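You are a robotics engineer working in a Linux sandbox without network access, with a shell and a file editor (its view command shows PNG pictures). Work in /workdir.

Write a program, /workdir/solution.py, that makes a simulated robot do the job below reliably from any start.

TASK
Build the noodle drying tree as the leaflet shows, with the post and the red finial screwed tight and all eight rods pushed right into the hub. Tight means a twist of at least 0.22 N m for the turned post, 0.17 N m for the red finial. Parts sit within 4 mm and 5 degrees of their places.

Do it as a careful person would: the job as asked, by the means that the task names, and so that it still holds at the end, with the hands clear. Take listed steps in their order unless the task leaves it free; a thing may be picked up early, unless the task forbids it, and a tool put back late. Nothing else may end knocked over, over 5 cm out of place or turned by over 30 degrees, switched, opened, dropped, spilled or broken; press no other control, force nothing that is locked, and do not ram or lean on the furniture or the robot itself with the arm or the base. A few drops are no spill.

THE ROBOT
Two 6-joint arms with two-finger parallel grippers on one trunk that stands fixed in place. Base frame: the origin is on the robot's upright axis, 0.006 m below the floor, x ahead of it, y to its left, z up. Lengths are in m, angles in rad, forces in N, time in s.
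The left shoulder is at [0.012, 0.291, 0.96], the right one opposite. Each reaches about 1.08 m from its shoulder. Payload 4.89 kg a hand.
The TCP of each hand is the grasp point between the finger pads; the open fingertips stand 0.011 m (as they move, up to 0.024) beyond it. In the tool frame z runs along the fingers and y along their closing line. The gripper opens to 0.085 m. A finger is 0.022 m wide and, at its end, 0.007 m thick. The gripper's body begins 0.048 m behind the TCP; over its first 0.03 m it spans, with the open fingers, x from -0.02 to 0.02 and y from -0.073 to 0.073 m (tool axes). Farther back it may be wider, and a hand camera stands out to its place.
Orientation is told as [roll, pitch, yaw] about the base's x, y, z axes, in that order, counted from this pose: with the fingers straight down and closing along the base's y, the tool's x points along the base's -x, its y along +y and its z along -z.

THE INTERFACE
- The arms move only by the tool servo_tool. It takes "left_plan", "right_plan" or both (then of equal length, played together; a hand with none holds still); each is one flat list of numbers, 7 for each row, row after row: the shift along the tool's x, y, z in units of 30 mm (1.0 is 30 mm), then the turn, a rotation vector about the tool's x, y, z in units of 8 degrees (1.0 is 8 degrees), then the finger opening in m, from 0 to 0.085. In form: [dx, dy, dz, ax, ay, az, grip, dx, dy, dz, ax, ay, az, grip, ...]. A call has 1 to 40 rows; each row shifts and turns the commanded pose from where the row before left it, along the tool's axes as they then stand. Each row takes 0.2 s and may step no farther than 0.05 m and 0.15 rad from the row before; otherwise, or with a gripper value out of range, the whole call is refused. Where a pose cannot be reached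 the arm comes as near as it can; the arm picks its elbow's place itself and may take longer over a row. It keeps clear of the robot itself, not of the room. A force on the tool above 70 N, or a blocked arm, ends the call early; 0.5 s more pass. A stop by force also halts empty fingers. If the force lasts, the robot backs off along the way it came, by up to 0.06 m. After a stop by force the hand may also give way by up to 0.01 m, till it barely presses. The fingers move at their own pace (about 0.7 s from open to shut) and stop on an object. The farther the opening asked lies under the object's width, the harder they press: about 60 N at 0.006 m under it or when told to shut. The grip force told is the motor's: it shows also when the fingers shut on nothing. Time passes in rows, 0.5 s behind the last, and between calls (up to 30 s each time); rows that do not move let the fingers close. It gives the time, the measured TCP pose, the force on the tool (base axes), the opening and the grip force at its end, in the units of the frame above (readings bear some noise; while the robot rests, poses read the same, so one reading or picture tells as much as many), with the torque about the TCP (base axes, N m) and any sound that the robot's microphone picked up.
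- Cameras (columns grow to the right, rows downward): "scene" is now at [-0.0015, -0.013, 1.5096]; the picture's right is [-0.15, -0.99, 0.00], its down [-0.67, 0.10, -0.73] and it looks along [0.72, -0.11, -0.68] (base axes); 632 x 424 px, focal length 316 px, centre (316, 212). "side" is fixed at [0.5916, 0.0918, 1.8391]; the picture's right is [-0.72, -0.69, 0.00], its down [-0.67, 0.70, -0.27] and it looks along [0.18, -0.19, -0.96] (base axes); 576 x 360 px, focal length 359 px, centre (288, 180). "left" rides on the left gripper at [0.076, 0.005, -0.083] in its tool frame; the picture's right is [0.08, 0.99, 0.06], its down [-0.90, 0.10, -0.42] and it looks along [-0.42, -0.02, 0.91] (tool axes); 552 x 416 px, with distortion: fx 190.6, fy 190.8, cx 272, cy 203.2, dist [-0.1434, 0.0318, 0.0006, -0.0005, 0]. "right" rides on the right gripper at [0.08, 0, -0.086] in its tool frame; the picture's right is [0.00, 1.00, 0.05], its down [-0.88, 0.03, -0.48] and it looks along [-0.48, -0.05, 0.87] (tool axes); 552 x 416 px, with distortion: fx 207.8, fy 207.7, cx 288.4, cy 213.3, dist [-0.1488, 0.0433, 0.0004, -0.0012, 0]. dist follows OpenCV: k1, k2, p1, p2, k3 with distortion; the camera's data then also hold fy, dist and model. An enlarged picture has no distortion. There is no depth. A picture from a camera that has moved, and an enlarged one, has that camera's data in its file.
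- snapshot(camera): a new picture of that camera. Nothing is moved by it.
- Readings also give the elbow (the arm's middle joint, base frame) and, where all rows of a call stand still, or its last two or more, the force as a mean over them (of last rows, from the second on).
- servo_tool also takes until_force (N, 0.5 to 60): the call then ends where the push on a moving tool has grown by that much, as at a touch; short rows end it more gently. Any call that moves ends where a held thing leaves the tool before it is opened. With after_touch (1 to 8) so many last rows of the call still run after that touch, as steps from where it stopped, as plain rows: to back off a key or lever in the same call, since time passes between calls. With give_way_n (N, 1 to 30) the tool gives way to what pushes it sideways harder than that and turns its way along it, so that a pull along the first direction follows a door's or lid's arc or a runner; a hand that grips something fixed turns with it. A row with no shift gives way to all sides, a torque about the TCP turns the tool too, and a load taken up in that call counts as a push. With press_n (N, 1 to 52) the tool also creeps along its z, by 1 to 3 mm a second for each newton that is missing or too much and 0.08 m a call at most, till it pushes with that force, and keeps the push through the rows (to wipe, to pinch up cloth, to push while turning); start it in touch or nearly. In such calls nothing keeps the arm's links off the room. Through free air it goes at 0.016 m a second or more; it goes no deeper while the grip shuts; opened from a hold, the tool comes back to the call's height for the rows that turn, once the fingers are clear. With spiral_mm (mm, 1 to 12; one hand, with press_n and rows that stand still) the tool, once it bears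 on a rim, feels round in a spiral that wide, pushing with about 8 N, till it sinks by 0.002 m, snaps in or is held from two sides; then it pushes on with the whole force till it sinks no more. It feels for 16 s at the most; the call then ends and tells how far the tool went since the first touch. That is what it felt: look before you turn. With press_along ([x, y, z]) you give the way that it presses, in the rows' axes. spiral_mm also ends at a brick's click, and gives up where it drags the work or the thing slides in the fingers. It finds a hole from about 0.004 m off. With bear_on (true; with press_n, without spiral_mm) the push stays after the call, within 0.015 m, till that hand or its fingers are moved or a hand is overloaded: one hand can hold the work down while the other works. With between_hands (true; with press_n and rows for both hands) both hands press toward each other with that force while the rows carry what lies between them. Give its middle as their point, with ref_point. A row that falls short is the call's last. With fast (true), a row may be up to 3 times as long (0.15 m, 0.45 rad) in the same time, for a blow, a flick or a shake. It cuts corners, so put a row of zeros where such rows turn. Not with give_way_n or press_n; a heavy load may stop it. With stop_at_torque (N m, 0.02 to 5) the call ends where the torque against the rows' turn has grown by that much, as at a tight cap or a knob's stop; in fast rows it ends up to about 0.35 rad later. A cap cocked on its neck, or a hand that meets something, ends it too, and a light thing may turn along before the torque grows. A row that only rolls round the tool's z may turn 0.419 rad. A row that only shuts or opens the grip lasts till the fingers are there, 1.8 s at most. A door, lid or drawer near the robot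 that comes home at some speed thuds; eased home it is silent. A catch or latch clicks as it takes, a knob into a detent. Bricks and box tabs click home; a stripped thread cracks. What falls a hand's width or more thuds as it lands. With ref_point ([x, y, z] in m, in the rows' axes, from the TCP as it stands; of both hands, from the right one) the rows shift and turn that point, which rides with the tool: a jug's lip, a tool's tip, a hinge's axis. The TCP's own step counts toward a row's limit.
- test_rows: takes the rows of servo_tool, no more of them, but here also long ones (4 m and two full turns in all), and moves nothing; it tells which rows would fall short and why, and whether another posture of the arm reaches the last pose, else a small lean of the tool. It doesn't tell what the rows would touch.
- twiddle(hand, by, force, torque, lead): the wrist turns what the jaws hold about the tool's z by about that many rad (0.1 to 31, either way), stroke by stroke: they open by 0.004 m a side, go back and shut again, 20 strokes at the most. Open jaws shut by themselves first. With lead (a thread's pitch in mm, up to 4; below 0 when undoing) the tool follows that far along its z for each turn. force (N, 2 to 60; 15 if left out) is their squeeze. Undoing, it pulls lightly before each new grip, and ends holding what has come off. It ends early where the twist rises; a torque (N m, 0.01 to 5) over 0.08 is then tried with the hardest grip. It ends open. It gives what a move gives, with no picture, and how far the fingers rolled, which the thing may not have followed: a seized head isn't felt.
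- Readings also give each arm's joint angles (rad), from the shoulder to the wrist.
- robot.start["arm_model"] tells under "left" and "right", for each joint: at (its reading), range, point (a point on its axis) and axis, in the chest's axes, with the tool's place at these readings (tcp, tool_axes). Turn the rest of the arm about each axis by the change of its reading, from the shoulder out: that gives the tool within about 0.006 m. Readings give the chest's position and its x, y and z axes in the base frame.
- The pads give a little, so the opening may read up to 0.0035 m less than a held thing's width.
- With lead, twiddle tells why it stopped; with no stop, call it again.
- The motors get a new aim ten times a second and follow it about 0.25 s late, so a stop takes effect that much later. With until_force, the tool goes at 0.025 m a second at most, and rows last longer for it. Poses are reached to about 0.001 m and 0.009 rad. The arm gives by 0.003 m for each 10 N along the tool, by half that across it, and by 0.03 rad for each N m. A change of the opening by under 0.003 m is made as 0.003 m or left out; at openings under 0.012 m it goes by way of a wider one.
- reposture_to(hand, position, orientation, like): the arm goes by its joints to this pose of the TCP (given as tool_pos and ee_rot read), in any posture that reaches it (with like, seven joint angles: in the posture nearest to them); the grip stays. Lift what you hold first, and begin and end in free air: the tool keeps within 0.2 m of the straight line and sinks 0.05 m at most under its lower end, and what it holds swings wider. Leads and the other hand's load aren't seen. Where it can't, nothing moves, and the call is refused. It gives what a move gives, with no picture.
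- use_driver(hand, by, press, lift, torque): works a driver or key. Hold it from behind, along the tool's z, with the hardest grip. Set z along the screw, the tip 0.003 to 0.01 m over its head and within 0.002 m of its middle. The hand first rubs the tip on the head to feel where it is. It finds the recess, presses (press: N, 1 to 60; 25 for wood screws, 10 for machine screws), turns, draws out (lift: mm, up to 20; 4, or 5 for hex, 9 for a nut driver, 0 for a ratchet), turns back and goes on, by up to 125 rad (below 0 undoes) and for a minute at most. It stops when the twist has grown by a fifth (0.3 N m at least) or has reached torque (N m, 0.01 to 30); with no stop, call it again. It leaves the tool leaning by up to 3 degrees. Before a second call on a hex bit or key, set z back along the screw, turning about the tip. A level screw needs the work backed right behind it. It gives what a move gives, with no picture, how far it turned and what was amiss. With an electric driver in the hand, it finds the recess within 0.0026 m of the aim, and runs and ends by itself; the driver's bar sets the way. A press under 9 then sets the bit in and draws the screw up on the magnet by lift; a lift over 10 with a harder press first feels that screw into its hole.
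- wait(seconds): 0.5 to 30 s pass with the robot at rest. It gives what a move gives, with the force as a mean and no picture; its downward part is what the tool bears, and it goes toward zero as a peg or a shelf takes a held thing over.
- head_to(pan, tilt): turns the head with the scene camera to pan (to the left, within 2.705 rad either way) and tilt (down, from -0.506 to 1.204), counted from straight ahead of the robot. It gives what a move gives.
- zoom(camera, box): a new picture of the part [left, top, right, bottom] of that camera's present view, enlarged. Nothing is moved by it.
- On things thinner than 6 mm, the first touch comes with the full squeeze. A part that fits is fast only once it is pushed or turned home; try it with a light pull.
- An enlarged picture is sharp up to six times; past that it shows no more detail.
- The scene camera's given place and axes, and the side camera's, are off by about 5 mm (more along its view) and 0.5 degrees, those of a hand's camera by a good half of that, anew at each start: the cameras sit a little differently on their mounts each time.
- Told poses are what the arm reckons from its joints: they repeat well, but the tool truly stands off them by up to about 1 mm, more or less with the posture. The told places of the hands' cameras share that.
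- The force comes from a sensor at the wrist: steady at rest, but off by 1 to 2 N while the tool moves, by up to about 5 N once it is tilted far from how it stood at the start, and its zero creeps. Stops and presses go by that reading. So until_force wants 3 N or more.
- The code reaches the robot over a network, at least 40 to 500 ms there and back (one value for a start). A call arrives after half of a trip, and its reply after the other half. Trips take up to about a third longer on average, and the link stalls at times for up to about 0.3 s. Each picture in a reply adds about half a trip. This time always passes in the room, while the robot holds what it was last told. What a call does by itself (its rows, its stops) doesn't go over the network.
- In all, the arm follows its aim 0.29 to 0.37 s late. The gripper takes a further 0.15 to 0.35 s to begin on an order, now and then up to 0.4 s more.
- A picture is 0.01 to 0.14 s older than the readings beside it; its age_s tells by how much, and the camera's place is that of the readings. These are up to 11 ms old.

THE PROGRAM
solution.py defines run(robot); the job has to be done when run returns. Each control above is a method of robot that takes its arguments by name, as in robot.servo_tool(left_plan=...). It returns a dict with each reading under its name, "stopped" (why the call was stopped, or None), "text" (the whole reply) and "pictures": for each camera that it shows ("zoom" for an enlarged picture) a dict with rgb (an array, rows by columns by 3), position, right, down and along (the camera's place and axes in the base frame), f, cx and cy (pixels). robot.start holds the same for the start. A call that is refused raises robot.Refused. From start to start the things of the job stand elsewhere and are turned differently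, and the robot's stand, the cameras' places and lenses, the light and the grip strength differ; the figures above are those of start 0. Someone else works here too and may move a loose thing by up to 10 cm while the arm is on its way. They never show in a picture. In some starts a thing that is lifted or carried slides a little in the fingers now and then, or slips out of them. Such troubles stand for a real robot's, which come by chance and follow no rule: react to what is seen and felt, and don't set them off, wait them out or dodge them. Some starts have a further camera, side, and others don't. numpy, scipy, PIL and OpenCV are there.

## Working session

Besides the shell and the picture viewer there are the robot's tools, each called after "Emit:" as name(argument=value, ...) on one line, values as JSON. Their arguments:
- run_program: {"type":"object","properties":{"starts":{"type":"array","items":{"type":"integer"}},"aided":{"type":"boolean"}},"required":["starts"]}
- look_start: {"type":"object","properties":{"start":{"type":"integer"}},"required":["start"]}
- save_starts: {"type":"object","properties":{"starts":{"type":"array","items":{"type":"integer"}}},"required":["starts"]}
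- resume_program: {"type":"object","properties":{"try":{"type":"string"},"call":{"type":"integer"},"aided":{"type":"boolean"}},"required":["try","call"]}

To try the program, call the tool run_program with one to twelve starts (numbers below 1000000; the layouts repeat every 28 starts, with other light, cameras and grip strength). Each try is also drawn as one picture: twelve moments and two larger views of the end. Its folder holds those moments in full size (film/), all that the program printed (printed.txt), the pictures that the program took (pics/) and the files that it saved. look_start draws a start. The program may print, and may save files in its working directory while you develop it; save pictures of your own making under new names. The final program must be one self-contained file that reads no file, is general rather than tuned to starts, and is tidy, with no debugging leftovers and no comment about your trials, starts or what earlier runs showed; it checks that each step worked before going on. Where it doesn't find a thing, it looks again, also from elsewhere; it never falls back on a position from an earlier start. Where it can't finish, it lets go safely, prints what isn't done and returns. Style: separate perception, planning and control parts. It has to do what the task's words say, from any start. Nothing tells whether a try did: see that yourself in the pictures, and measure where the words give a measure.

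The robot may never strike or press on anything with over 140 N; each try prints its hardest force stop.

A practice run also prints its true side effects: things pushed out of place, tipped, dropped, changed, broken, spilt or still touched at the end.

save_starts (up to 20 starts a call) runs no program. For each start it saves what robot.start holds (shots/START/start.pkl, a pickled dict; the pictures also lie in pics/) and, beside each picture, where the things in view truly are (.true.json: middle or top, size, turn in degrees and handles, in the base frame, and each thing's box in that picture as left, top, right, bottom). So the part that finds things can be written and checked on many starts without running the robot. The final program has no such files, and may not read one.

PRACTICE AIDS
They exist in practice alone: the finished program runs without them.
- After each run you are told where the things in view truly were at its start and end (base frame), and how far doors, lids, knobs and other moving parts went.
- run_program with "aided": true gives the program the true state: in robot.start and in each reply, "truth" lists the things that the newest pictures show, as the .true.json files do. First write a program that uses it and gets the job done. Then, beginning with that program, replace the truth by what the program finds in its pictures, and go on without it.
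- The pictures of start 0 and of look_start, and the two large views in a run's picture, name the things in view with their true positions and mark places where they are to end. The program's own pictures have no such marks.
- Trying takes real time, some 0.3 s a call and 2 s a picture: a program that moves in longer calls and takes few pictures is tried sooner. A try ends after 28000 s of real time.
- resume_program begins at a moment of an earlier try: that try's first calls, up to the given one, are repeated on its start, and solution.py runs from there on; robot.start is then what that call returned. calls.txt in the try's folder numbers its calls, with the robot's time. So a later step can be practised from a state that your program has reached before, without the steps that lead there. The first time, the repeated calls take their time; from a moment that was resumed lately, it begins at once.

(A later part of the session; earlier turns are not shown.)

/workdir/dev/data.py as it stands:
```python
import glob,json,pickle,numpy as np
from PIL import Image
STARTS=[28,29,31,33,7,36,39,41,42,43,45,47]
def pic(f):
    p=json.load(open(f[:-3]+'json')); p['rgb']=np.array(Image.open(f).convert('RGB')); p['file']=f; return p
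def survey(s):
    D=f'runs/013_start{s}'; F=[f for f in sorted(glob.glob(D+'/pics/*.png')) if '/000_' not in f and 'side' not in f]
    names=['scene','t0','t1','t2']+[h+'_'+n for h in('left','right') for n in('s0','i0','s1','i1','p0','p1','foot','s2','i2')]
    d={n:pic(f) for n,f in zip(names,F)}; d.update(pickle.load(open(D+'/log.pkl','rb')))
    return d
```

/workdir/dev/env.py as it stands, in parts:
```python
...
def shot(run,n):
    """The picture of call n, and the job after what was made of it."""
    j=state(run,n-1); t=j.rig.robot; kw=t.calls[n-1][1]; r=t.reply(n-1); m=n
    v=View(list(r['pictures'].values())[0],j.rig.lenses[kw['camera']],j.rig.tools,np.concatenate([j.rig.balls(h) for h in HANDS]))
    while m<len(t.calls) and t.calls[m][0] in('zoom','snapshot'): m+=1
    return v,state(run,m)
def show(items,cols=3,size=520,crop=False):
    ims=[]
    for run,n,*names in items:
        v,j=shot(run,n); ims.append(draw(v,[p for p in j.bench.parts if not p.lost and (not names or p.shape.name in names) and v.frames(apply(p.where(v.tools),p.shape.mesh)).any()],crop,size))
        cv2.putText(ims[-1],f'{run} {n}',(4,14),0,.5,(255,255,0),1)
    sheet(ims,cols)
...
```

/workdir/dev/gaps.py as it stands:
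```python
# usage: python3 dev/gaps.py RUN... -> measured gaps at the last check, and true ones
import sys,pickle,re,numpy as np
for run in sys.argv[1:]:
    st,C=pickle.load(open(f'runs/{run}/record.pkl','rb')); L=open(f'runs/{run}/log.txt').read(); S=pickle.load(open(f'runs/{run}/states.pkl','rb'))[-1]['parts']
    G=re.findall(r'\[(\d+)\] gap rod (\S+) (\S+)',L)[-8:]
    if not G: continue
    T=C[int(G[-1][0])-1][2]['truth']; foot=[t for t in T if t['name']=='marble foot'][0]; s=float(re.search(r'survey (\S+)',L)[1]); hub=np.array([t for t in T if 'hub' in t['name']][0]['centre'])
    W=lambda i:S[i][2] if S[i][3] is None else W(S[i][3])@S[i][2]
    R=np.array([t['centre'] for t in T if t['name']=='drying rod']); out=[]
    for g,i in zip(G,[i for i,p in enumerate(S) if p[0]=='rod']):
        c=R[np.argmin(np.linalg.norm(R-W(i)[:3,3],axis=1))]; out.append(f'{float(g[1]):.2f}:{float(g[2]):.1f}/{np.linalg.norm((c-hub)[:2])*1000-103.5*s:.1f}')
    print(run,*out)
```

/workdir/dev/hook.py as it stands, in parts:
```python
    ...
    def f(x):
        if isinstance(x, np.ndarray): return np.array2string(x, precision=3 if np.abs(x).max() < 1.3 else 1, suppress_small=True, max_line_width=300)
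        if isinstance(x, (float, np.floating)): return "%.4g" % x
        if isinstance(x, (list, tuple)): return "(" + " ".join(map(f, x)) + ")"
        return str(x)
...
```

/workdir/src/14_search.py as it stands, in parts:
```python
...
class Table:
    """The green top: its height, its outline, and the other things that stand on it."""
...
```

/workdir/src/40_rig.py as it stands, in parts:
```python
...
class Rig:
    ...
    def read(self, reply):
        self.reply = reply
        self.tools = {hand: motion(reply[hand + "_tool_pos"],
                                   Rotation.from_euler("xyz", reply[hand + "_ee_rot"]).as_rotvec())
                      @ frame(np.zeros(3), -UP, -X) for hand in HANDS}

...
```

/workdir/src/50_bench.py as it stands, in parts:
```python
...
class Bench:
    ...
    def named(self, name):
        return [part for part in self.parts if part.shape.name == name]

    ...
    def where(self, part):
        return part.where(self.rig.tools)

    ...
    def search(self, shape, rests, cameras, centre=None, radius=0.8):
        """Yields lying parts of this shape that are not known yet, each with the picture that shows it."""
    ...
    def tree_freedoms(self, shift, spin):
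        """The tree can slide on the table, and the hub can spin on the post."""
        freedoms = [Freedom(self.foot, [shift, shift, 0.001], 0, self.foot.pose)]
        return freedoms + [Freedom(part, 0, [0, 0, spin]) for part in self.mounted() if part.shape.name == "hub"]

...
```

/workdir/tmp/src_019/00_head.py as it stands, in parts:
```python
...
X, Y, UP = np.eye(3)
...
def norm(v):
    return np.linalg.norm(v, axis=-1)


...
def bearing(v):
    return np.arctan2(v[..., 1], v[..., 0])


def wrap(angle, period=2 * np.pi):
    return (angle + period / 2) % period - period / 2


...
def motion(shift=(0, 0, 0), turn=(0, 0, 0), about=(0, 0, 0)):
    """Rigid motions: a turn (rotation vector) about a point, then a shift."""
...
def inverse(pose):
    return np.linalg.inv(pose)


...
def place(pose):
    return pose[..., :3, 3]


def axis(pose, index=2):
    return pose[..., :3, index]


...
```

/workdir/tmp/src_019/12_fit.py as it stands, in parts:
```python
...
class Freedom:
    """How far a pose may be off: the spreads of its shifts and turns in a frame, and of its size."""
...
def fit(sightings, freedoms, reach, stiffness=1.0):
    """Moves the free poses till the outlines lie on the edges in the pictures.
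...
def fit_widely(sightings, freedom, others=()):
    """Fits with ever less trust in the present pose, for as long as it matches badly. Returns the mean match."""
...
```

View /workdir/tmp/a.png

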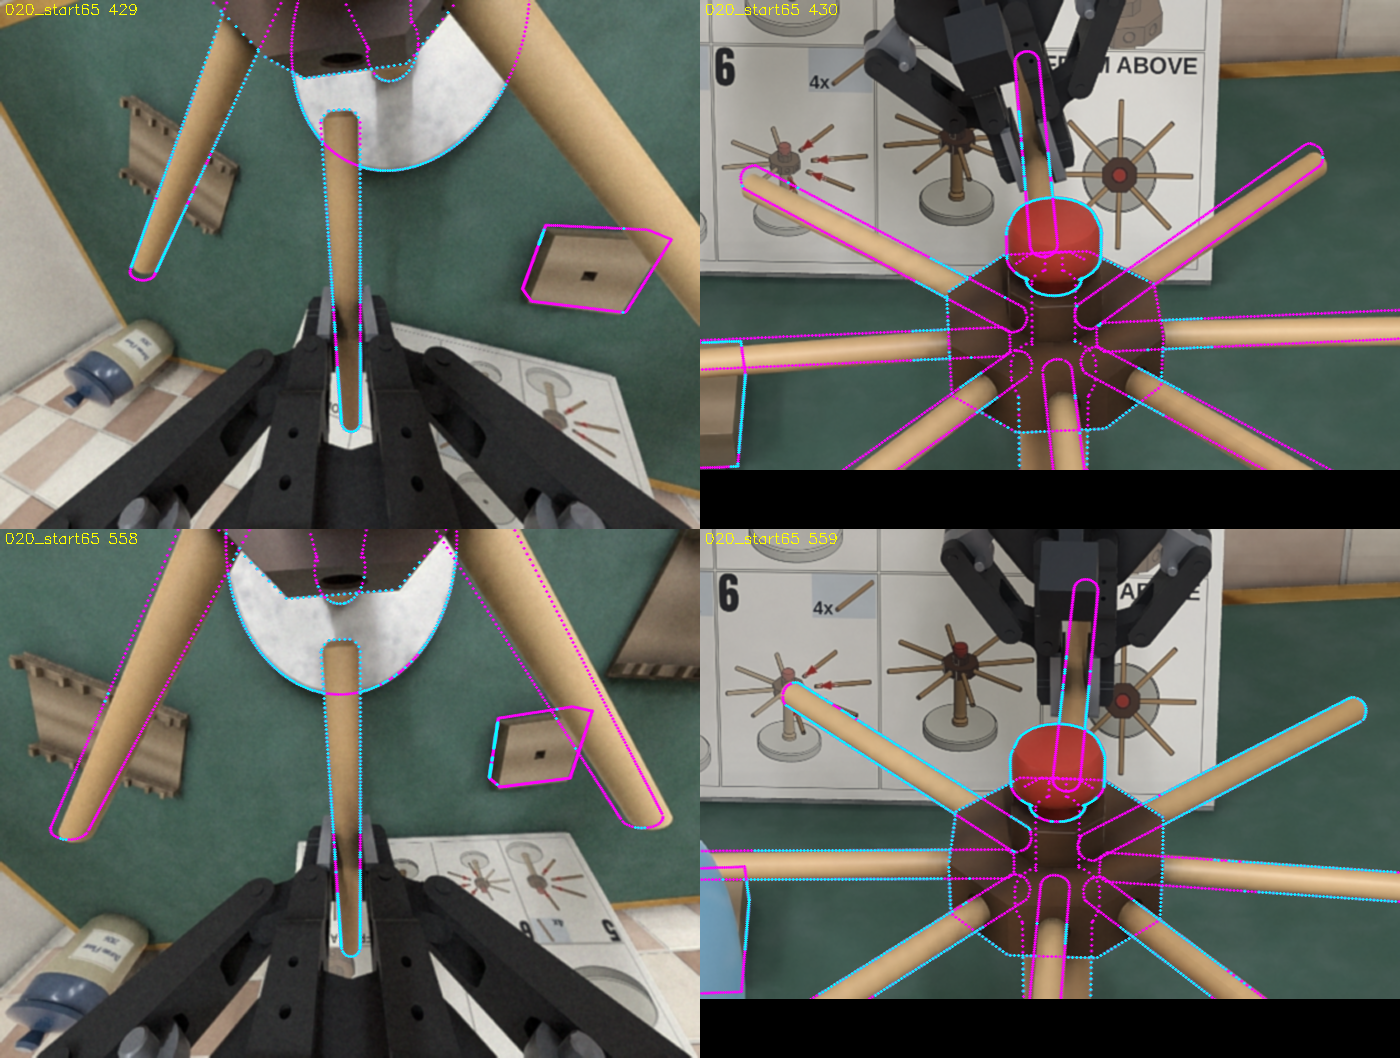

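```bash
cd /workdir && python3 dev/vs.py 020_start65 020_start62 020_start57 | cut -c1-170; head -4 runs/020_start65/log.txt | cut -c1-200; python3 - <<'E'
import pickle
st,C=pickle.load(open('/workdir/runs/020_start65/record.pkl','rb'))
for t in st['truth'][:30]:
    if t['name'] in('marble foot','drying rod'): print(t); 
    if t['name']=='drying rod': break
S=pickle.load(open('/workdir/runs/020_start65/states.pkl','rb'))[-1]
for c,(p,w) in S['lenses'].items(): print(c,(p[:3,3]*1000).round(1),(p[[2,0,1],[1,2,0]]*1000).round(1))
for i in (431,436,441,446,451,456,461,466,471,483,490,495,500,505,532,537,543,549,561,566,571,576,581,586,591,596):
    x=C[i][2]; h='left' if 'left_plan' in C[i][1] else 'right'; print(i+1,h,x[h+'_tool_pos'],x[h+'_ee_rot'])
E
```

```text
020_start65
268 hub [ 0.8 -0.4 -0.2] yaw 0.1 rod [ 0.7 -1.   1.9] tip up -1.2 tilt 90 span 15 brg -40 [ 0.699 -0.198  0.399]
272 hub [ 0.7 -0.4 -0.2] yaw 0.1 rod [ 0.6 -1.   1.8] tip up -1.7 tilt 89 span 17 brg -40 [ 0.699 -0.198  0.399]
291 hub [ 0.5 -0.6 -0.6] yaw -0.1 rod [-0.2 -0.4  1.3] tip up -1.1 tilt 90 span 15 brg -85 [0.538 0.189 0.587]
310 hub [-0.2 -0.5 -0.2] yaw 0.5 rod [-0.6 -0.7  1.5] tip up -0.1 tilt 91 span 17 brg -128 [-0.8 -0.3 25.2]
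340 hub [ 0.2 -1.3  0.9] yaw -0.7 rod [ 0.6 -0.8  1. ] tip up -0.1 tilt 90 span 16 brg -174 [ 0.122 -0.232  0.324]
360 hub [-0.5 -0.5 -0.1] yaw 0.3 rod [-0.3 -0.9 -1.9] tip up 0.6 tilt 90 span 15 brg 141 
364 hub [-0.4 -0.1 -0. ] yaw 0.4 rod [ 0.1 -0.6 -1. ] tip up 1.0 tilt 90 span 17 brg 141 [-0.448  0.551 -0.647]
368 hub [-0.2 -0.3 -0.2] yaw 0.4 rod [ 0.1 -0.7 -1.2] tip up 0.6 tilt 90 span 15 brg 141 [-0.448  0.551 -0.647]
388 hub [-0.5 -0.5  1.1] yaw 0.0 rod [-0.4 -0.9 -0.6] tip up 2.3 tilt 91 span 18 brg 96 [-0.303  0.625  0.047]
407 hub [-0.2 -0.3  1. ] yaw -0.3 rod [ 2.2  2.7 -0.6] tip up 1.5 tilt 90 span 15 brg 50 [-0.69   0.071  0.388]
411 hub [-0.6 -0.4  0.7] yaw -0.3 rod [-0.6 -0.7 -1. ] tip up 2.6 tilt 91 span 18 brg 51 [-0.69   0.071  0.388]
430 hub [-0.1 -0.5  0.6] yaw 0.2 rod [-0.1  1.2  4.5] tip up 2.7 tilt 90 span 18 brg 5 [-0.   0.5 26.5]
482 hub [-0.5 -0.2  0.2] yaw -0.1 rod [0.3 1.  3.2] tip up -0.3 tilt 89 span 21 brg 6 [-0.7 -0.  26.8]
522 hub [ 0.3 -0.9  0.6] yaw 0.2 rod [ 0.7 -0.1  3.1] tip up 0.0 tilt 89 span 18 brg 3 
526 hub [ 0.3 -0.6  0.6] yaw 0.2 rod [0.5 0.1 2.9] tip up -0.0 tilt 89 span 18 brg 4 [ 0.2  0.1 26.3]
530 hub [ 0.3 -1.2  0.6] yaw 0.2 rod [ 0.5 -0.   2.5] tip up -0.1 tilt 89 span 18 brg 4 [-0.5  0.1 26.2]
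559 hub [ 0.9 -0.7  0.4] yaw 0.3 rod [0.9 0.1 3.1] tip up 0.7 tilt 89 span 18 brg -2 [-0.8  0.3 26.6]
020_start62
295 hub [-0.4  1.   0.9] yaw -0.3 rod [-0.3  1.   0.6] tip up -0.2 tilt 90 span 14 brg 95 [ 0.52  -0.114 -0.189]
314 hub [0.7 0.3 0.2] yaw -0.1 rod [0.7 0.7 0.2] tip up 0.1 tilt 90 span 14 brg 50 [ 0.703 -0.157  0.072]
333 hub [0.9 0.5 0.2] yaw -0.0 rod [0.8 0.6 1.1] tip up 0.9 tilt 90 span 16 brg 4 [ 1.3 -0.6  0.3]
354 hub [0.1 0.5 0.1] yaw 0.1 rod [-0.9  0.8  0.7] tip up 2.2 tilt 92 span 19 brg 139 [-0.602  0.263  0.45 ]
373 hub [ 0.2 -1.   0. ] yaw -0.2 rod [ 0.5 -1.1 -0.3] tip up 0.2 tilt 90 span 15 brg -41 [0.046 0.115 0.673]
392 hub [-0.5 -0.6 -0.3] yaw -0.3 rod [ 0.  -0.4  0.4] tip up -0.3 tilt 90 span 15 brg -87 [ 1.086 -0.642  0.534]
411 hub [-0.6  0.2  0.6] yaw -0.3 rod [-1.1  0.6  0.4] tip up -1.7 tilt 89 span 16 brg -130 [-0.3 -0.4 24.1]
020_start57
476 hub [-0.3  0.6 -0. ] yaw 0.2 rod [ 0.1  0.3 -0.3] tip up 0.6 tilt 90 span 14 brg 45 [ 0.55  -0.333 -0.053]
495 hub [ 0.   0.1 -0.3] yaw 0.1 rod [ 0.1 -0.2 -0.1] tip up 1.1 tilt 91 span 16 brg 90 [0.387 0.173 0.454]
514 hub [-0.4  0.2  0. ] yaw 0.1 rod [-0.4 -0.   0.1] tip up 0.3 tilt 90 span 15 brg 135 [ 0.902 -0.094  0.255]
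534 hub [-1.3 -0.4  0.3] yaw 0.0 rod [-0.9 -0.6 -0. ] tip up -0.2 tilt 91 span 16 brg -180 [-1.118  0.277  0.679]
554 hub [ 0.3  0.  -0.2] yaw 0.2 rod [ 0.6 -0.6  0.9] tip up 0.8 tilt 90 span 16 brg 0 [-0.216 -0.17  -0.281]
579 hub [0.3 0.3 0.3] yaw 0.6 rod [ 0.  -0.   1.2] tip up 0.1 tilt 90 span 16 brg -43 [0.958 0.458 0.328]
598 hub [-0.1  0.1  0.2] yaw 0.4 rod [-0.1 -0.   1.6] tip up -1.2 tilt 89 span 15 brg -89 [ 0.947 -0.508  0.179]
617 hub [-0.2 -0.9 -0.2] yaw -0.2 rod [-0.  -0.8  0.3] tip up 0.1 tilt 90 span 17 brg -133 [-0.112  0.549  0.516]
[0] ===== finding the parts 0
[29] calibration [1.    1.    1.    1.    0.992 1.    1.    1.    0.965 0.992 1.   ]
[43] survey 1.052 0.7476 ((foot [0.698 0.027 0.763]) (post [0.945 0.219 0.767]) (hub [ 0.885 -0.099  0.771]) (finial [ 0.767 -0.138  0.763])) 13
[43] ===== screwing the post into the foot 59.1
{'name': 'marble foot', 'centre': [0.698, 0.028, 0.763], 'size': [0.2, 0.2, 0.032], 'yaw': -74.0, 'tilt': 0, 'foot_top_z': [0.747, 0.778]}
{'name': 'drying rod', 'centre': [0.756, 0.484, 0.772], 'size': [0.013, 0.013, 0.179], 'yaw': 84.0, 'tilt': 90, 'foot_top_z': [0.764, 0.779]}
scene [0.5 5.9 7.6] [ 3.2 -1.1  3.4]
left [1.9 0.4 2.8] [ 0.4  3.7 -3. ]
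right [ 2.1 -0.3  0.1] [ 2.5  2.9 -7.9]
432 left [0.8316, 0.0436, 0.9627] [-0.265, -0.035, 0.115]
437 left [0.8313, 0.0432, 0.9621] [-0.257, -0.037, 0.124]
442 left [0.8314, 0.0438, 0.9657] [-0.257, -0.037, 0.124]
447 left [0.8314, 0.0438, 0.9602] [-0.257, -0.037, 0.124]
452 left [0.8317, 0.0407, 0.9623] [-0.257, -0.037, 0.124]
457 left [0.8317, 0.0416, 0.9615] [-0.256, -0.037, 0.124]
462 left [0.8311, 0.0459, 0.9626] [-0.256, -0.035, 0.122]
467 left [0.8312, 0.0431, 0.9673] [-0.257, -0.037, 0.124]
472 left [0.8314, 0.0432, 0.9575] [-0.257, -0.035, 0.123]
484 left [0.8307, 0.0483, 0.9625] [-0.609, -0.032, 0.133]
491 left [0.8297, 0.0489, 0.9658] [-0.611, -0.025, 0.142]
496 left [0.8205, 0.0473, 0.9664] [-0.611, -0.026, 0.14]
501 left [0.8204, 0.0468, 0.9671] [-0.611, -0.026, 0.138]
506 left [0.8187, 0.0475, 0.9665] [-0.611, -0.027, 0.139]
533 left [0.832, 0.0361, 0.966] [-0.002, -0.035, 0.077]
538 left [0.832, 0.0353, 0.9662] [-0.002, -0.035, 0.078]
544 left [0.8302, 0.0341, 0.968] [-0.002, -0.033, 0.078]
550 left [0.8204, 0.0332, 0.9682] [-0.002, -0.035, 0.077]
562 left [0.8318, 0.0253, 0.9641] [0.0, -0.056, -0.016]
567 left [0.8318, 0.0254, 0.9662] [0.0, -0.056, -0.007]
572 left [0.8319, 0.0258, 0.9615] [0.0, -0.056, -0.007]
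577 left [0.832, 0.0227, 0.9641] [0.0, -0.056, -0.007]
582 left [0.8318, 0.0281, 0.9641] [0.0, -0.06, -0.007]
587 left [0.8317, 0.0292, 0.9637] [0.0, -0.059, -0.007]
592 left [0.8317, 0.03, 0.9646] [0.0, -0.06, -0.007]
597 left [0.8055, 0.0257, 0.9693] [0.0, -0.059, -0.007]
```

```bash
cd /workdir && cat > dev/creep.py <<'E'
# true gaps (mm) of mounted rods by bearing, over time
import sys,pickle,re,numpy as np
for run in sys.argv[1:]:
    st,C=pickle.load(open(f'runs/{run}/record.pkl','rb')); L=open(f'runs/{run}/log.txt').read(); s=float(re.search(r'survey (\S+)',L)[1]); last=None; print(run)
    for i,(n,kw,x) in enumerate(C):
        if n not in('zoom','snapshot') or kw['camera']!='scene': continue
        T=x['truth']; h=[t for t in T if 'hub' in t['name']]
        if not h: continue
        hub=np.array(h[0]['centre']); row=['   .']*8
        for t in T:
            d=np.array(t['centre'])-hub
            if t['name']=='drying rod' and abs(d[2])<.03 and np.linalg.norm(d)<.125: row[int(round((np.degrees(np.arctan2(d[1],d[0]))-h[0]['yaw'])/45))%8]='%4.1f'%(np.linalg.norm(d[:2])*1000-103.5*s)
        if row!=last: print(i+1,*row,h[0]['yaw'],hub)
        last=row
E
python3 dev/creep.py 020_start65 020_start64; python3 dev/gaps.py 019_start{29,36,39,45,47,7,2,4} 020_start{61,66,69,70} | sed 's/[01]\.[0-9][0-9]://g'
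```

```text
020_start65
3    .    .    .    .    .  9.8    .    . 15.0 [ 0.884 -0.1    0.77 ]
148    .    .    .    .    .    .    .    . 5.0 [0.698 0.028 1.037]
291    .    .    .    .    .    .    .  0.5 6.0 [0.698 0.028 0.965]
310    .    .    .    .    .    .  0.8  0.6 6.0 [0.698 0.028 0.965]
340    .    .    .    .    .  0.8  0.9  1.4 7.0 [0.698 0.028 0.965]
360    .    .    .    .  0.8  0.6  0.8  0.6 6.0 [0.698 0.028 0.965]
388    .    .    .  0.6  0.8  0.5  0.7  1.2 6.0 [0.698 0.028 0.965]
407    .    .  0.7  0.6  0.7  1.1  1.6  1.1 6.0 [0.698 0.028 0.965]
430    .  0.6  0.8  1.4  0.8  1.1  1.7  0.5 6.0 [0.698 0.028 0.965]
482    .  0.8  1.1  2.5  1.8  1.2  1.6  0.6 7.0 [0.698 0.028 0.965]
511    .  0.9  1.5  1.9  1.3  0.8  1.2  1.6 4.0 [0.698 0.028 0.965]
559    .  1.5  1.1  1.4  1.1  0.8  1.2  1.5 -1.0 [0.697 0.028 0.965]
602  1.1  1.5  1.1  1.4  1.2  0.8  1.3  1.5 -2.0 [0.697 0.028 0.965]
618  1.1  0.8  1.1  1.4  1.2  0.8  1.3  1.5 -2.0 [0.697 0.028 0.965]
635  1.1  1.5  2.2  1.5  1.2  0.2  1.3  0.8 -3.0 [0.698 0.028 0.965]
652  1.1  1.5  1.2  2.9  1.2  0.3  1.3  0.8 -3.0 [0.698 0.027 0.965]
020_start64
4    .    .    .    .    .    .    .    . -123.0 [ 1.045 -0.029  0.758]
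480    .    .    .    .    .    .  0.1    . -135.0 [0.866 0.051 0.953]
499    .    .    .    .    .  1.2  0.8    . -135.0 [0.866 0.05  0.953]
519    .    .    .    .  0.1  1.2  0.8    . -135.0 [0.866 0.05  0.953]
539    .    .    .    .  0.8  1.2  0.8  0.2 -134.0 [0.867 0.05  0.953]
558  0.8    .    .    .  0.1  0.2  0.8  1.2 -134.0 [0.868 0.051 0.953]
577  1.5  1.3    .    .  0.1  0.3  0.2  1.2 -134.0 [0.868 0.052 0.953]
609  0.3  0.5  0.3    .  1.7  1.4  1.0  0.3 138.0 [0.867 0.051 0.953]
617  0.6  1.7  1.9  1.4  1.0  0.5  0.4  0.4 139.0 [0.868 0.052 0.953]
019_start29 0.7/1.3 0.0/0.3 1.6/1.1 -1.2/1.2 1.1/0.2 0.6/1.3 -0.2/1.1 0.3/0.5
019_start36 0.3/0.8 0.6/1.4 1.1/0.7 -1.6/0.1 1.2/1.1 0.5/0.1 0.8/1.2 0.6/-0.1
019_start39 0.6/0.9 0.6/1.6 1.0/0.1 0.7/0.5 1.2/0.3 0.8/1.5 1.1/1.3 0.6/0.8
019_start45 0.6/1.1 0.3/-0.1 0.4/0.6 0.3/-0.1 0.2/1.3 -0.4/1.2 0.4/1.3 -0.5/1.1
019_start47 0.6/0.6 0.2/1.1 0.4/1.3 -1.5/1.1 2.2/2.1 -0.0/0.6 1.2/1.1 1.3/1.4
019_start7 -2.3/0.8 1.8/0.7 -0.1/1.1 1.4/0.9 -0.5/0.8 -0.1/0.3 0.5/0.7 2.0/0.4
019_start2 -1.7/0.8 -0.1/0.7 -10.8/-0.1 0.5/0.7 1.5/1.6 -0.2/0.9 -0.2/0.7 1.6/0.7
019_start4 -0.3/1.7 -0.5/1.2 0.2/0.8 -1.4/0.0 1.0/0.4 0.2/1.2 0.1/1.0 0.5/1.0
020_start61 1.5/1.2 1.2/1.3 0.6/-0.1 1.3/-0.0 -0.9/0.2 0.8/0.8 0.6/1.3 1.3/1.8
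020_start66 0.5/-0.2 -1.6/0.8 0.1/1.2 -0.6/0.7 0.3/-0.3 0.4/0.8 0.2/0.4 0.2/0.2
020_start69 1.7/1.6 1.1/1.4 -0.7/1.4 0.9/0.4 1.0/0.6 1.2/1.3 0.3/0.9 1.0/0.8
020_start70 -1.1/-0.1 1.5/0.6 0.9/0.3 1.3/0.6 0.2/0.1 -0.1/0.4 1.6/0.3 1.3/0.6
```

```bash
cd /workdir && cat > dev/seat.py <<'E'
# true offsets (out, aside, up in mm) of the rods from their ideal places at the last picture
import sys,pickle,re,numpy as np
A=[]
for run in sys.argv[1:]:
    st,C=pickle.load(open(f'runs/{run}/record.pkl','rb')); L=open(f'runs/{run}/log.txt').read(); s=float(re.search(r'survey (\S+)',L)[1])
    T=[x for n,kw,x in C if n in('zoom','snapshot')][-1]['truth']; h=[t for t in T if 'hub' in t['name']][0]; row=[]
    for t in T:
        d=(np.array(t['centre'])-h['centre'])*1000
        if t['name']=='drying rod':
            a=(np.degrees(np.arctan2(d[1],d[0]))-h['yaw']+22.5)%45-22.5; e=[np.hypot(*d[:2])-103.5*s,np.radians(a)*103.5*s,d[2]+9*s]
            row.append('%.1f,%.1f,%.1f(%d)'%(*e,t['tilt']-90)); A.append(e)
    print(run[4:],'%.2f'%s,*row)
A=np.array(A); print(A.mean(0).round(2),A.std(0).round(2),np.sort(np.linalg.norm(A,axis=1))[-6:].round(1))
E
python3 dev/seat.py 019_start{29,36,47,7} 020_start{61,65,69,70,72}
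```

```text
start29 0.97 0.3,1.8,-2.2(2) 1.1,1.1,-2.2(2) 1.3,0.3,-2.2(2) 1.1,1.1,-2.2(-2) 0.5,-1.1,-2.2(2) 1.2,1.3,-2.2(2) 0.2,1.3,-2.2(2) 1.3,0.3,-2.2(2)
start36 1.05 0.1,2.9,-3.5(2) 0.7,0.4,-2.5(-2) 1.4,1.6,-2.5(2) 0.8,0.1,-2.5(-2) 1.2,-1.2,-2.5(2) 0.1,2.9,-2.5(-2) 1.1,2.6,-2.5(2) -0.1,-0.8,-2.5(2)
start47 1.07 1.1,1.6,-3.4(2) 1.3,1.1,-3.4(2) 1.1,1.6,-3.4(2) 1.4,0.3,-3.4(2) 0.6,-0.1,-3.4(2) 2.1,2.3,-3.4(2) 0.6,0.8,-3.4(2) 1.1,2.1,-2.4(1)
start7 0.99 1.1,-2.0,-2.1(-2) 0.8,-2.4,-2.1(-2) 0.7,0.6,-2.1(-2) 0.9,0.8,-2.1(-2) 0.4,-2.8,-2.1(2) 0.7,-0.4,-2.1(2) 0.3,-1.4,-2.1(2) 0.8,-2.4,-2.1(-2)
start61 0.93 -0.0,-1.8,-1.6(2) -0.1,-1.2,-1.6(2) 1.2,-1.7,-1.6(2) 1.3,-1.3,-1.6(2) 1.8,-0.5,-1.6(-2) 1.3,-1.3,-1.6(2) 0.8,-0.0,-1.6(2) 0.2,1.1,-1.6(2)
start65 1.05 1.1,3.7,-2.5(2) 1.5,1.5,-2.5(2) 1.2,1.7,-2.5(2) 1.2,0.8,-2.5(2) 2.9,2.9,-2.5(2) 0.3,-2.8,-2.5(2) 1.3,-1.2,-2.5(2) 0.8,0.8,-2.5(2)
start69 1.03 0.4,0.5,-2.7(2) 1.4,-2.6,-1.7(-2) 1.4,0.4,-2.7(-2) 1.6,0.2,-2.7(-2) 0.6,2.5,-2.7(2) 1.3,-1.5,-1.7(1) 0.9,1.0,-2.7(2) 0.8,-0.4,-1.7(-1)
start70 0.96 0.4,-1.5,-1.4(1) 0.1,-1.3,-2.4(2) 0.3,0.8,-2.4(2) 0.6,1.7,-2.4(2) 0.3,0.8,-2.4(2) 0.6,0.0,-2.4(2) 0.6,0.0,-2.4(2) -0.1,1.9,-2.4(2)
start72 1.04 0.8,-3.1,-2.6(2) 1.0,-0.3,-2.6(2) 0.9,-1.7,-2.6(2) 0.8,-1.4,-2.6(2) 0.8,-1.4,-2.6(1) 0.3,-0.9,-1.6(1) 0.6,-3.4,-1.6(1) 1.7,-2.5,-1.6(1)
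[ 0.86  0.04 -2.36] [0.54 1.65 0.51] [3.9 4.1 4.5 4.6 4.6 4.8]
```

```bash
cd /workdir && sed -e "s/'%4.1f'%(np.linalg.norm(d\[:2\])\*1000-103.5\*s)/'%4.1f'%((np.degrees(np.arctan2(d[1],d[0]))-Y+22.5)%45-22.5)/" -e "s/last=None; print(run)/last=None; print(run); Y=[t for t in C[-1][2]['truth'] if 'hub' in t['name']][0]['yaw']; S=pickle.load(open(f'runs\/{run}\/states.pkl','rb'))/" -e "s/,h\[0\]\['yaw'\],hub)/,'| hub',h[0]['yaw']-Y,'%.1f'%(lambda M:(np.degrees(np.arctan2(M[1,0],M[0,0]))-Y+22.5)%45-22.5)(S[i+1]['parts'][1][2]@S[i+1]['parts'][2][2]) if i>200 else '')/" dev/creep.py > dev/aside.py; python3 dev/aside.py 019_start36 020_start72 019_start7 020_start69 | grep -v "^[0-9]*    .    .    .    .    .    .    .    ."
```

```text
019_start36
400  0.1    .    .    .    .    .    .    . | hub -270.0 0.1
421 -0.4  0.7    .    .    .    .    .    . | hub -270.0 -0.1
453  2.2  3.0    .    .    .    .    .  0.7 | hub -268.0 1.4
473  2.2  3.0    .    .    .    .  1.5  0.7 | hub -268.0 1.6
492  3.1  4.0  2.7    .    .    .  2.7  1.2 | hub -267.0 1.6
541  3.4  4.0  1.9    .    .    .  3.1  1.8 | hub -267.0 1.0
598  4.6  5.1  3.1    .    .  2.9  5.0  3.4 | hub -266.0 3.8
633  0.3  2.5  0.5  2.4    .  0.2  1.9  0.2 | hub 1.0 0.5
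641 -1.1  0.8 -1.1  0.7  0.8 -0.9  0.8 -0.8 | hub 0.0 0.5
658  0.1  0.8 -0.6  1.3  1.5 -0.4  1.5  0.2 | hub 0.0 -1.1
020_start72
313    .    .    . -6.1    .    .    .    . | hub -6.0 -6.0
332    .    .    . -5.5 -5.8    .    .    . | hub -5.0 -5.5
360    .    . -5.4 -5.5 -5.4    .    .    . | hub -6.0 -5.7
380    .    . -4.2 -4.5 -4.6 -5.5    .    . | hub -5.0 -4.6
400    .    . -3.1 -3.4 -3.5 -4.5 -4.6    . | hub -3.0 -3.3
420    .    . -2.0 -2.4 -2.4 -2.9 -2.7 -2.3 | hub -2.0 -1.9
440 -0.9    . -0.9 -1.3 -1.2 -1.3 -1.6 -1.8 | hub -1.0 -0.6
453 -0.5 -0.8 -0.1 -0.8 -0.9 -1.3 -1.6 -1.8 | hub 0.0 -0.6
019_start7
307    . -2.3    .    .    .    .    .    . | hub -3.0 -2.7
327 -3.0 -2.3    .    .    .    .    .    . | hub -3.0 -3.0
347 -3.0 -2.7 -3.6    .    .    .    .    . | hub -3.0 -3.1
366 -1.9 -1.6 -3.0 -2.3    .    .    .    . | hub -2.0 -1.9
385 -1.3 -1.1 -3.0 -1.9 -1.9    .    .    . | hub -2.0 -1.9
408  0.3  0.8 -1.3 -0.4 -0.2    .    . -0.8 | hub 0.0 -0.1
432  0.3  0.8 -1.3 -0.4 -0.2    .  0.3 -0.8 | hub 0.0 -0.0
440  0.3  1.2 -1.3 -0.4 -0.2 -0.4 -0.8 -1.2 | hub 0.0 -0.0
457  0.3  0.4 -1.3 -0.8 -0.2 -1.1 -1.3 -1.6 | hub 0.0 -0.9
020_start69
284    .    .    .    .    .    .    .  0.2 | hub 0.0 -0.1
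303    .    .    .    .    .    . -0.3  0.2 | hub 0.0 -0.5
322    .    .    .    .    . -0.6 -0.3 -0.2 | hub 0.0 -0.7
341 -0.3    .    .    .    . -1.0 -0.8 -0.6 | hub -1.0 -0.7
362  0.8 -0.2    .    .    . -0.2  0.3  0.2 | hub 0.0 0.2
382  0.8 -0.6  0.8    .    . -0.2  0.3 -0.2 | hub 0.0 0.0
403  0.2 -0.6  1.3  0.5    . -0.6  0.8  0.1 | hub 0.0 -0.1
415  0.2 -0.6  1.3  0.2 -0.8 -1.0  0.8  0.1 | hub 0.0 -0.1
432  0.3 -0.2  1.3  0.5 -0.8 -1.4  0.2  0.1 | hub 0.0 -0.3
```

```bash
cd /workdir && cat > tmp/t.py <<'E'
import sys,re; sys.path.insert(0,'dev')
from env import *
Table.measure_space=lambda s:None
items=[]
for r in ['020_start65','019_start2','020_start64']:
    st,C=pickle.load(open(f'runs/{r}/record.pkl','rb'))
    Z=[i+1 for i,c in enumerate(C) if c[0]=='zoom'][-2:]
    items+=[(r,n,'rod','hub') for n in Z]
show(items,cols=2,size=640)
E
python3 tmp/t.py; sed -n 60,140p src/05_parts.py
```

```text
        """A chain of balls that stands in for the body."""
        z = np.linspace(-1, 1, int(self.half / self.radius) + 1) * max(self.half - self.radius, 0)
        return np.c_[z[:, None] * UP, np.full_like(z, self.radius)]

    @cached_property
    def distances(self):
        """Signed distance to the surface, by distance from the axis and height, in steps of half a mm."""
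        off_axis, z = np.meshgrid(np.arange(0, 0.25, 0.0005), np.arange(-0.25, 0.25, 0.0005), indexing="ij")
        solid = off_axis < self.radius_at(z)
        return 0.0005 * (ndimage.distance_transform_edt(~solid) - ndimage.distance_transform_edt(solid) + solid - 0.5)

    def distance(self, points):
        row = np.minimum(self.off_axis(points) / 0.0005 + 0.5, 499).astype(int)
        return self.distances[row, np.clip(points[..., 2] / 0.0005 + 500.5, 0, 999).astype(int)]

    def hides(self, points, eye):
        """Which of the points lie inside the body, or behind it as seen from the eye."""
        rays = unit(points - eye)
        near = norm(np.cross(rays, eye)) < 1.2 * self.extent
        depths = np.arange(-self.extent, self.extent, 0.005)[:, None] - rays[near] @ eye
        depths = np.clip(depths, 0, norm(points[near] - eye))
        near[near] = np.any(self.distance(eye + depths[..., None] * rays[near]) < -0.0004, 0)
        return near

    def outline(self, eye, count):
        """Points on the outer contour as seen from the eye, and their outward directions."""
        lit = (np.sum(self.normals * (eye - self.mesh[:-1]), -1) > 0).astype(int)
        sense = np.concatenate([lit[1:] - lit[:-1], lit - np.roll(lit, 1, 1)])
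        starts = np.concatenate([self.mesh[1:-1], self.mesh[1:]])[sense != 0]
        spans = np.concatenate([np.roll(self.mesh, -1, 1)[1:-1], self.mesh[:-1]])[sense != 0] - starts
        points, outward = along_edges(starts, spans, np.cross(spans, unit(eye - starts)) * sense[sense != 0, None], count)
        depths = np.geomspace(0.001, 2 * self.extent, 16)
        sight = points + 0.0007 * outward + np.r_[depths, -depths][:, None, None] * unit(eye - points)
        outer = np.all(self.off_axis(sight) >= self.radius_at(sight[..., 2]), 0)
        return points[outer], outward[outer]


class Pads:
    """The straight edges of both finger pads of a fully open hand, in its tool frame."""

    colour = "black"

    @staticmethod
    def outline(eye, count):
        edges = []
        for side in (-1, 1):
            edges += [((-0.011, side * 0.0426, -0.02), 0.025 * UP, -X),
                      ((0.011, side * 0.044, -0.02), 0.025 * UP, X),
                      ((-0.007, side * 0.0426, 0.0113), 0.014 * X, UP)]
        starts, spans, outward = np.array(edges).transpose(1, 0, 2)
        across = unit(np.cross(spans, eye - starts))
        return along_edges(starts, spans, across * np.sign(np.sum(across * outward, -1))[:, None], count)


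def along_edges(starts, spans, outward, count):
    """Points spread over edges in proportion to the lengths of their outward vectors."""
    ends = np.r_[0, np.cumsum(norm(outward))]
    at = np.interp((np.arange(count) + 0.5) / count * ends[-1], ends, np.arange(len(ends)))
    edge = at.astype(int)
    return starts[edge] + (at - edge)[:, None] * spans[edge], unit(outward[edge])


class Part:
    """A shape with its pose in the frame of what carries it: a hand (by name), another part, or the base."""

    def __init__(self, shape, pose, carrier=None):
        self.shape, self.pose, self.carrier = shape, pose, carrier
        self.seat = None  # once mounted: the pose on its carrier at which it is fully home
        self.lost = False

    def where(self, tools):
        if self.carrier is None:
            return self.pose
        return (tools[self.carrier] if self.carrier in HANDS else self.carrier.where(tools)) @ self.pose
```

View /workdir/tmp/a.png

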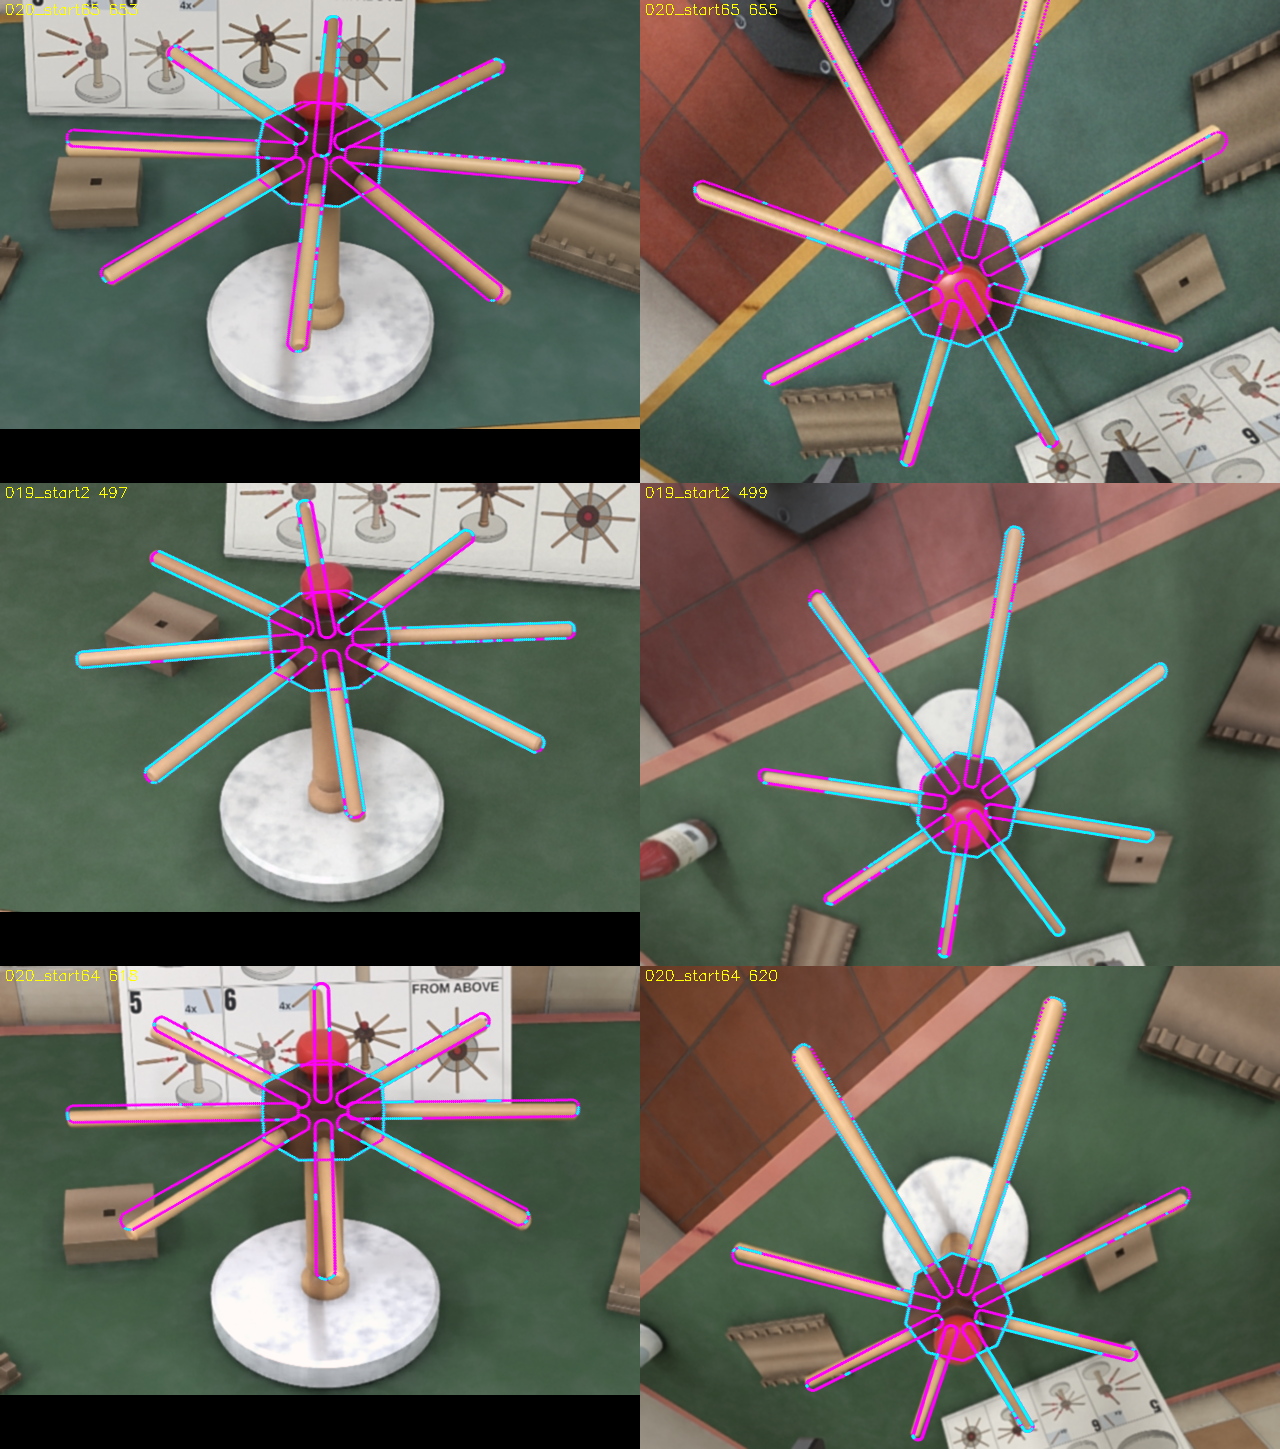

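```bash
cd /workdir && cat > dev/rodfit.py <<'E'
import sys,re; sys.path.insert(0,'dev')
from env import *
Table.measure_space=lambda s:None
DROOP=0.033
def measure(b,views):
    hub=b.named('hub')[0]; rods=b.named('rod'); F=[]
    fr=b.tree_freedoms(0.003,0.1)+[Freedom(v,0.001,0,v.pose) for v in views]
    fit([(p,v) for p in (b.foot,hub) for v in views],fr,0.008); ms=[]
    for rod in rods:
        pivot=rod.seat@motion((0.0125-rod.shape.half)*UP)
        rod.pose=pivot@motion(turn=-DROOP*Y)@inverse(pivot)@rod.seat
        F.append(Freedom(rod,[0.0002,0.0002,0.003],[0.02,0.004,0],pivot))
        ms.append(fit_widely([(rod,v) for v in views],F[-1]))
    out=[[place(inverse(r.seat)@r.pose)*1000 for r in rods]]
    fr=b.tree_freedoms(0.001,0.03)+[Freedom(v,0.0015,0.003,v.pose) for v in views]
    m=fit([(p,v) for p in [b.foot,hub]+rods for v in views],fr+F,0.002)
    out.append([place(inverse(r.seat)@r.pose)*1000 for r in rods])
    return np.array(out),ms,m
E=[];YA=[]
for r in sys.argv[1:]:
    st,C=pickle.load(open(f'runs/{r}/record.pkl','rb'))
    Z=[i+1 for i,c in enumerate(C) if c[0]=='zoom'][-2:]
    (v1,_),(v2,j)=shot(r,Z[0]),shot(r,Z[1]); b=j.bench; v1.parts=v2.parts=b.parts; t0=time.time()
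    out,ms,m=measure(b,[v1,v2]); T=C[Z[1]-1][2]['truth']; h=[t for t in T if 'hub' in t['name']][0]; s=b.foot.shape.size; tr=[]
    yaw=np.degrees(bearing(axis(b.where(b.named('hub')[0]),0)))
    for rod in b.named('rod'):
        t=min((t for t in T if t['name']=='drying rod'),key=lambda t:norm(t['centre']-place(b.where(rod)))); d=(np.array(t['centre'])-h['centre'])*1000
        tr.append([d[2]+9*s,-np.radians(wrap(np.degrees(bearing(d))-yaw,45))*103.5*s,np.hypot(*d[:2])-103.5*s])
    E.append(out-tr); YA.append(wrap(yaw-h['yaw'],45))
    print(r,'yaw err %.2f'%YA[-1],'min match %.2f %.2f'%(min(ms),np.nanmin(m)),'aside',out[1,:,1].round(1),'gap',out[1,:,2].round(1),'sag %.1f'%out[1,:,0].mean(),'%.0fs'%(time.time()-t0))
E=np.concatenate(E,1); print('mean',E.mean(1),'\nstd',E.std(1),'\nmax',np.abs(E).max(1),'yaw',np.std(YA))
E
python3 dev/rodfit.py 019_start{29,36,39,45,47,7,2,4} 020_start{57,61,64,65,66,69,70,72,74} | tr -s ' '
```

```text
(no output)
```

```bash
cd /workdir && sed -i 's/^E=\[\];YA=\[\]/import gc,env\nE=[];YA=[]/; s/^    st,C=pickle/    env._jobs.clear(); gc.collect()\n    st,C=pickle/' dev/rodfit.py && python3 -u dev/rodfit.py 019_start{29,36,39,45,47,7,2,4} 020_start{57,61,64,65,66,69,70,72,74} 2>&1 | tr -s ' '
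```

```text
019_start29 yaw err 0.35 min match 0.90 0.86 aside [-0.3 -0.9 -1.1 -1.4 -0.4 0.3 -0.6 1.1] gap [1.1 1.1 1.4 0.9 1.3 1. 0.7 0.6] sag -2.2 1s
019_start36 yaw err 0.25 min match 0.88 0.91 aside [ 1.4 -1.1 1.1 -2.1 -1.8 -2.3 1.3 1.2] gap [ 0.7 0.4 1.4 -0.1 1. 1. 1.2 1. ] sag -2.4 1s
019_start39 yaw err 0.32 min match 0.87 0.82 aside [-1. -1. 0.8 -0.7 2.3 1.1 2.5 -1. ] gap [0.8 0.8 1.1 1. 1.1 2.4 1. 0.6] sag -2.4 1s
019_start45 yaw err -0.10 min match 0.94 0.86 aside [ 0.6 -0.6 -1.4 -0.6 -0.5 -2.1 -0.6 0.9] gap [0.5 0.4 0.4 0.4 0.5 0.2 0.5 0.3] sag -2.3 1s
019_start47 yaw err 0.26 min match 0.80 0.87 aside [ 0.3 -1.3 -0.2 -1.5 -2. 0.6 -1.1 0.2] gap [0.9 1.3 1. 0.6 1.6 1.3 1.2 1.8] sag -2.4 2s
019_start7 yaw err -0.41 min match 0.96 0.92 aside [ 1.6 -1. 0.8 -1.8 1.8 0.8 -0.6 1.2] gap [0.2 1. 0.8 0.9 0.6 0.6 0.7 0.8] sag -2.2 1s
019_start2 yaw err -0.16 min match 0.86 0.94 aside [-1.4 1.4 -1.2 0.7 -1.9 -0.6 0.4 1.1] gap [0.5 0.4 0.7 0.7 1. 0.2 0. 1.1] sag -2.1 1s
019_start4 yaw err -0.07 min match 0.89 0.81 aside [ 1.7 2. -0.6 -1.2 -2. -2. -1.2 -0.8] gap [0.6 0.4 0.4 0.7 0.7 0.3 0.5 0.4] sag -2.1 1s
020_start57 yaw err 0.56 min match 0.85 0.90 aside [-0.7 0.6 1.6 0.5 -0.5 -0.2 -0.1 0.4] gap [0.8 0.8 0.7 0.8 0.4 0.7 0.7 0.5] sag -2.2 1s
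020_start61 yaw err -0.36 min match 0.93 0.92 aside [ 0.3 0.2 0.9 1.1 -1.7 -0.7 0.5 -0.1] gap [1.4 1.1 0.6 2.9 1. 0.9 1.3 1.3] sag -2.1 1s
020_start64 yaw err 0.02 min match 0.93 0.84 aside [ 0.5 2.1 -0.6 -0.9 -0.4 -2. -1. 0.6] gap [1.1 0.9 0.5 1.2 0.9 1. 0.9 0.8] sag -2.4 1s
020_start65 yaw err 0.49 min match 0.68 0.87 aside [-1.1 -2.5 -0.7 -1.8 2.5 -2.7 1.9 0.2] gap [0.6 0. 0.8 0.2 0.5 1.6 1. 0.7] sag -2.5 3s
020_start66 yaw err 0.56 min match 0.96 0.96 aside [-1.3 -1.5 0.2 -1.4 2.2 0.1 1. -0.6] gap [0.5 0.3 0.4 0.2 0.3 0.4 0.4 0.4] sag -2.2 1s
020_start69 yaw err -0.15 min match 0.86 0.87 aside [-0.3 -1.2 2.1 -0.6 -2.3 1.3 -0.3 0.9] gap [1.6 1.1 0.5 0.9 1. 2.6 0.7 0.8] sag -2.2 1s
020_start70 yaw err 0.15 min match 0.94 0.91 aside [-2. -0.1 -0.7 0. 1.1 1.6 -0.9 -1.5] gap [0.6 1.2 1.1 1.3 0.8 2.2 1.4 1.3] sag -2.2 1s
020_start72 yaw err -0.64 min match 0.95 0.92 aside [ 0.3 0.3 1.6 1.5 1.7 1. -0.3 0.6] gap [ 1.2 0.9 1.2 -0.1 1.2 1. 0.7 1. ] sag -2.2 1s
020_start74 yaw err -0.35 min match 0.96 0.89 aside [ 0.7 2. 1. 0.5 0.7 -0.1 0.6 0.1] gap [ 0.3 0.3 0.7 1.2 1.1 -0.4 0.4 0.2] sag -2.2 1s
mean [[ 0.1773 -0.0106 -0.2908]
 [ 0.1697 -0.0119 -0.0067]] 
std [[0.5301 0.555 0.8505]
 [0.3769 0.4809 0.6713]] 
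max [[2.712 1.7605 3.8592]
 [1.188 1.2162 2.9403]] yaw 0.35160344070670385
```

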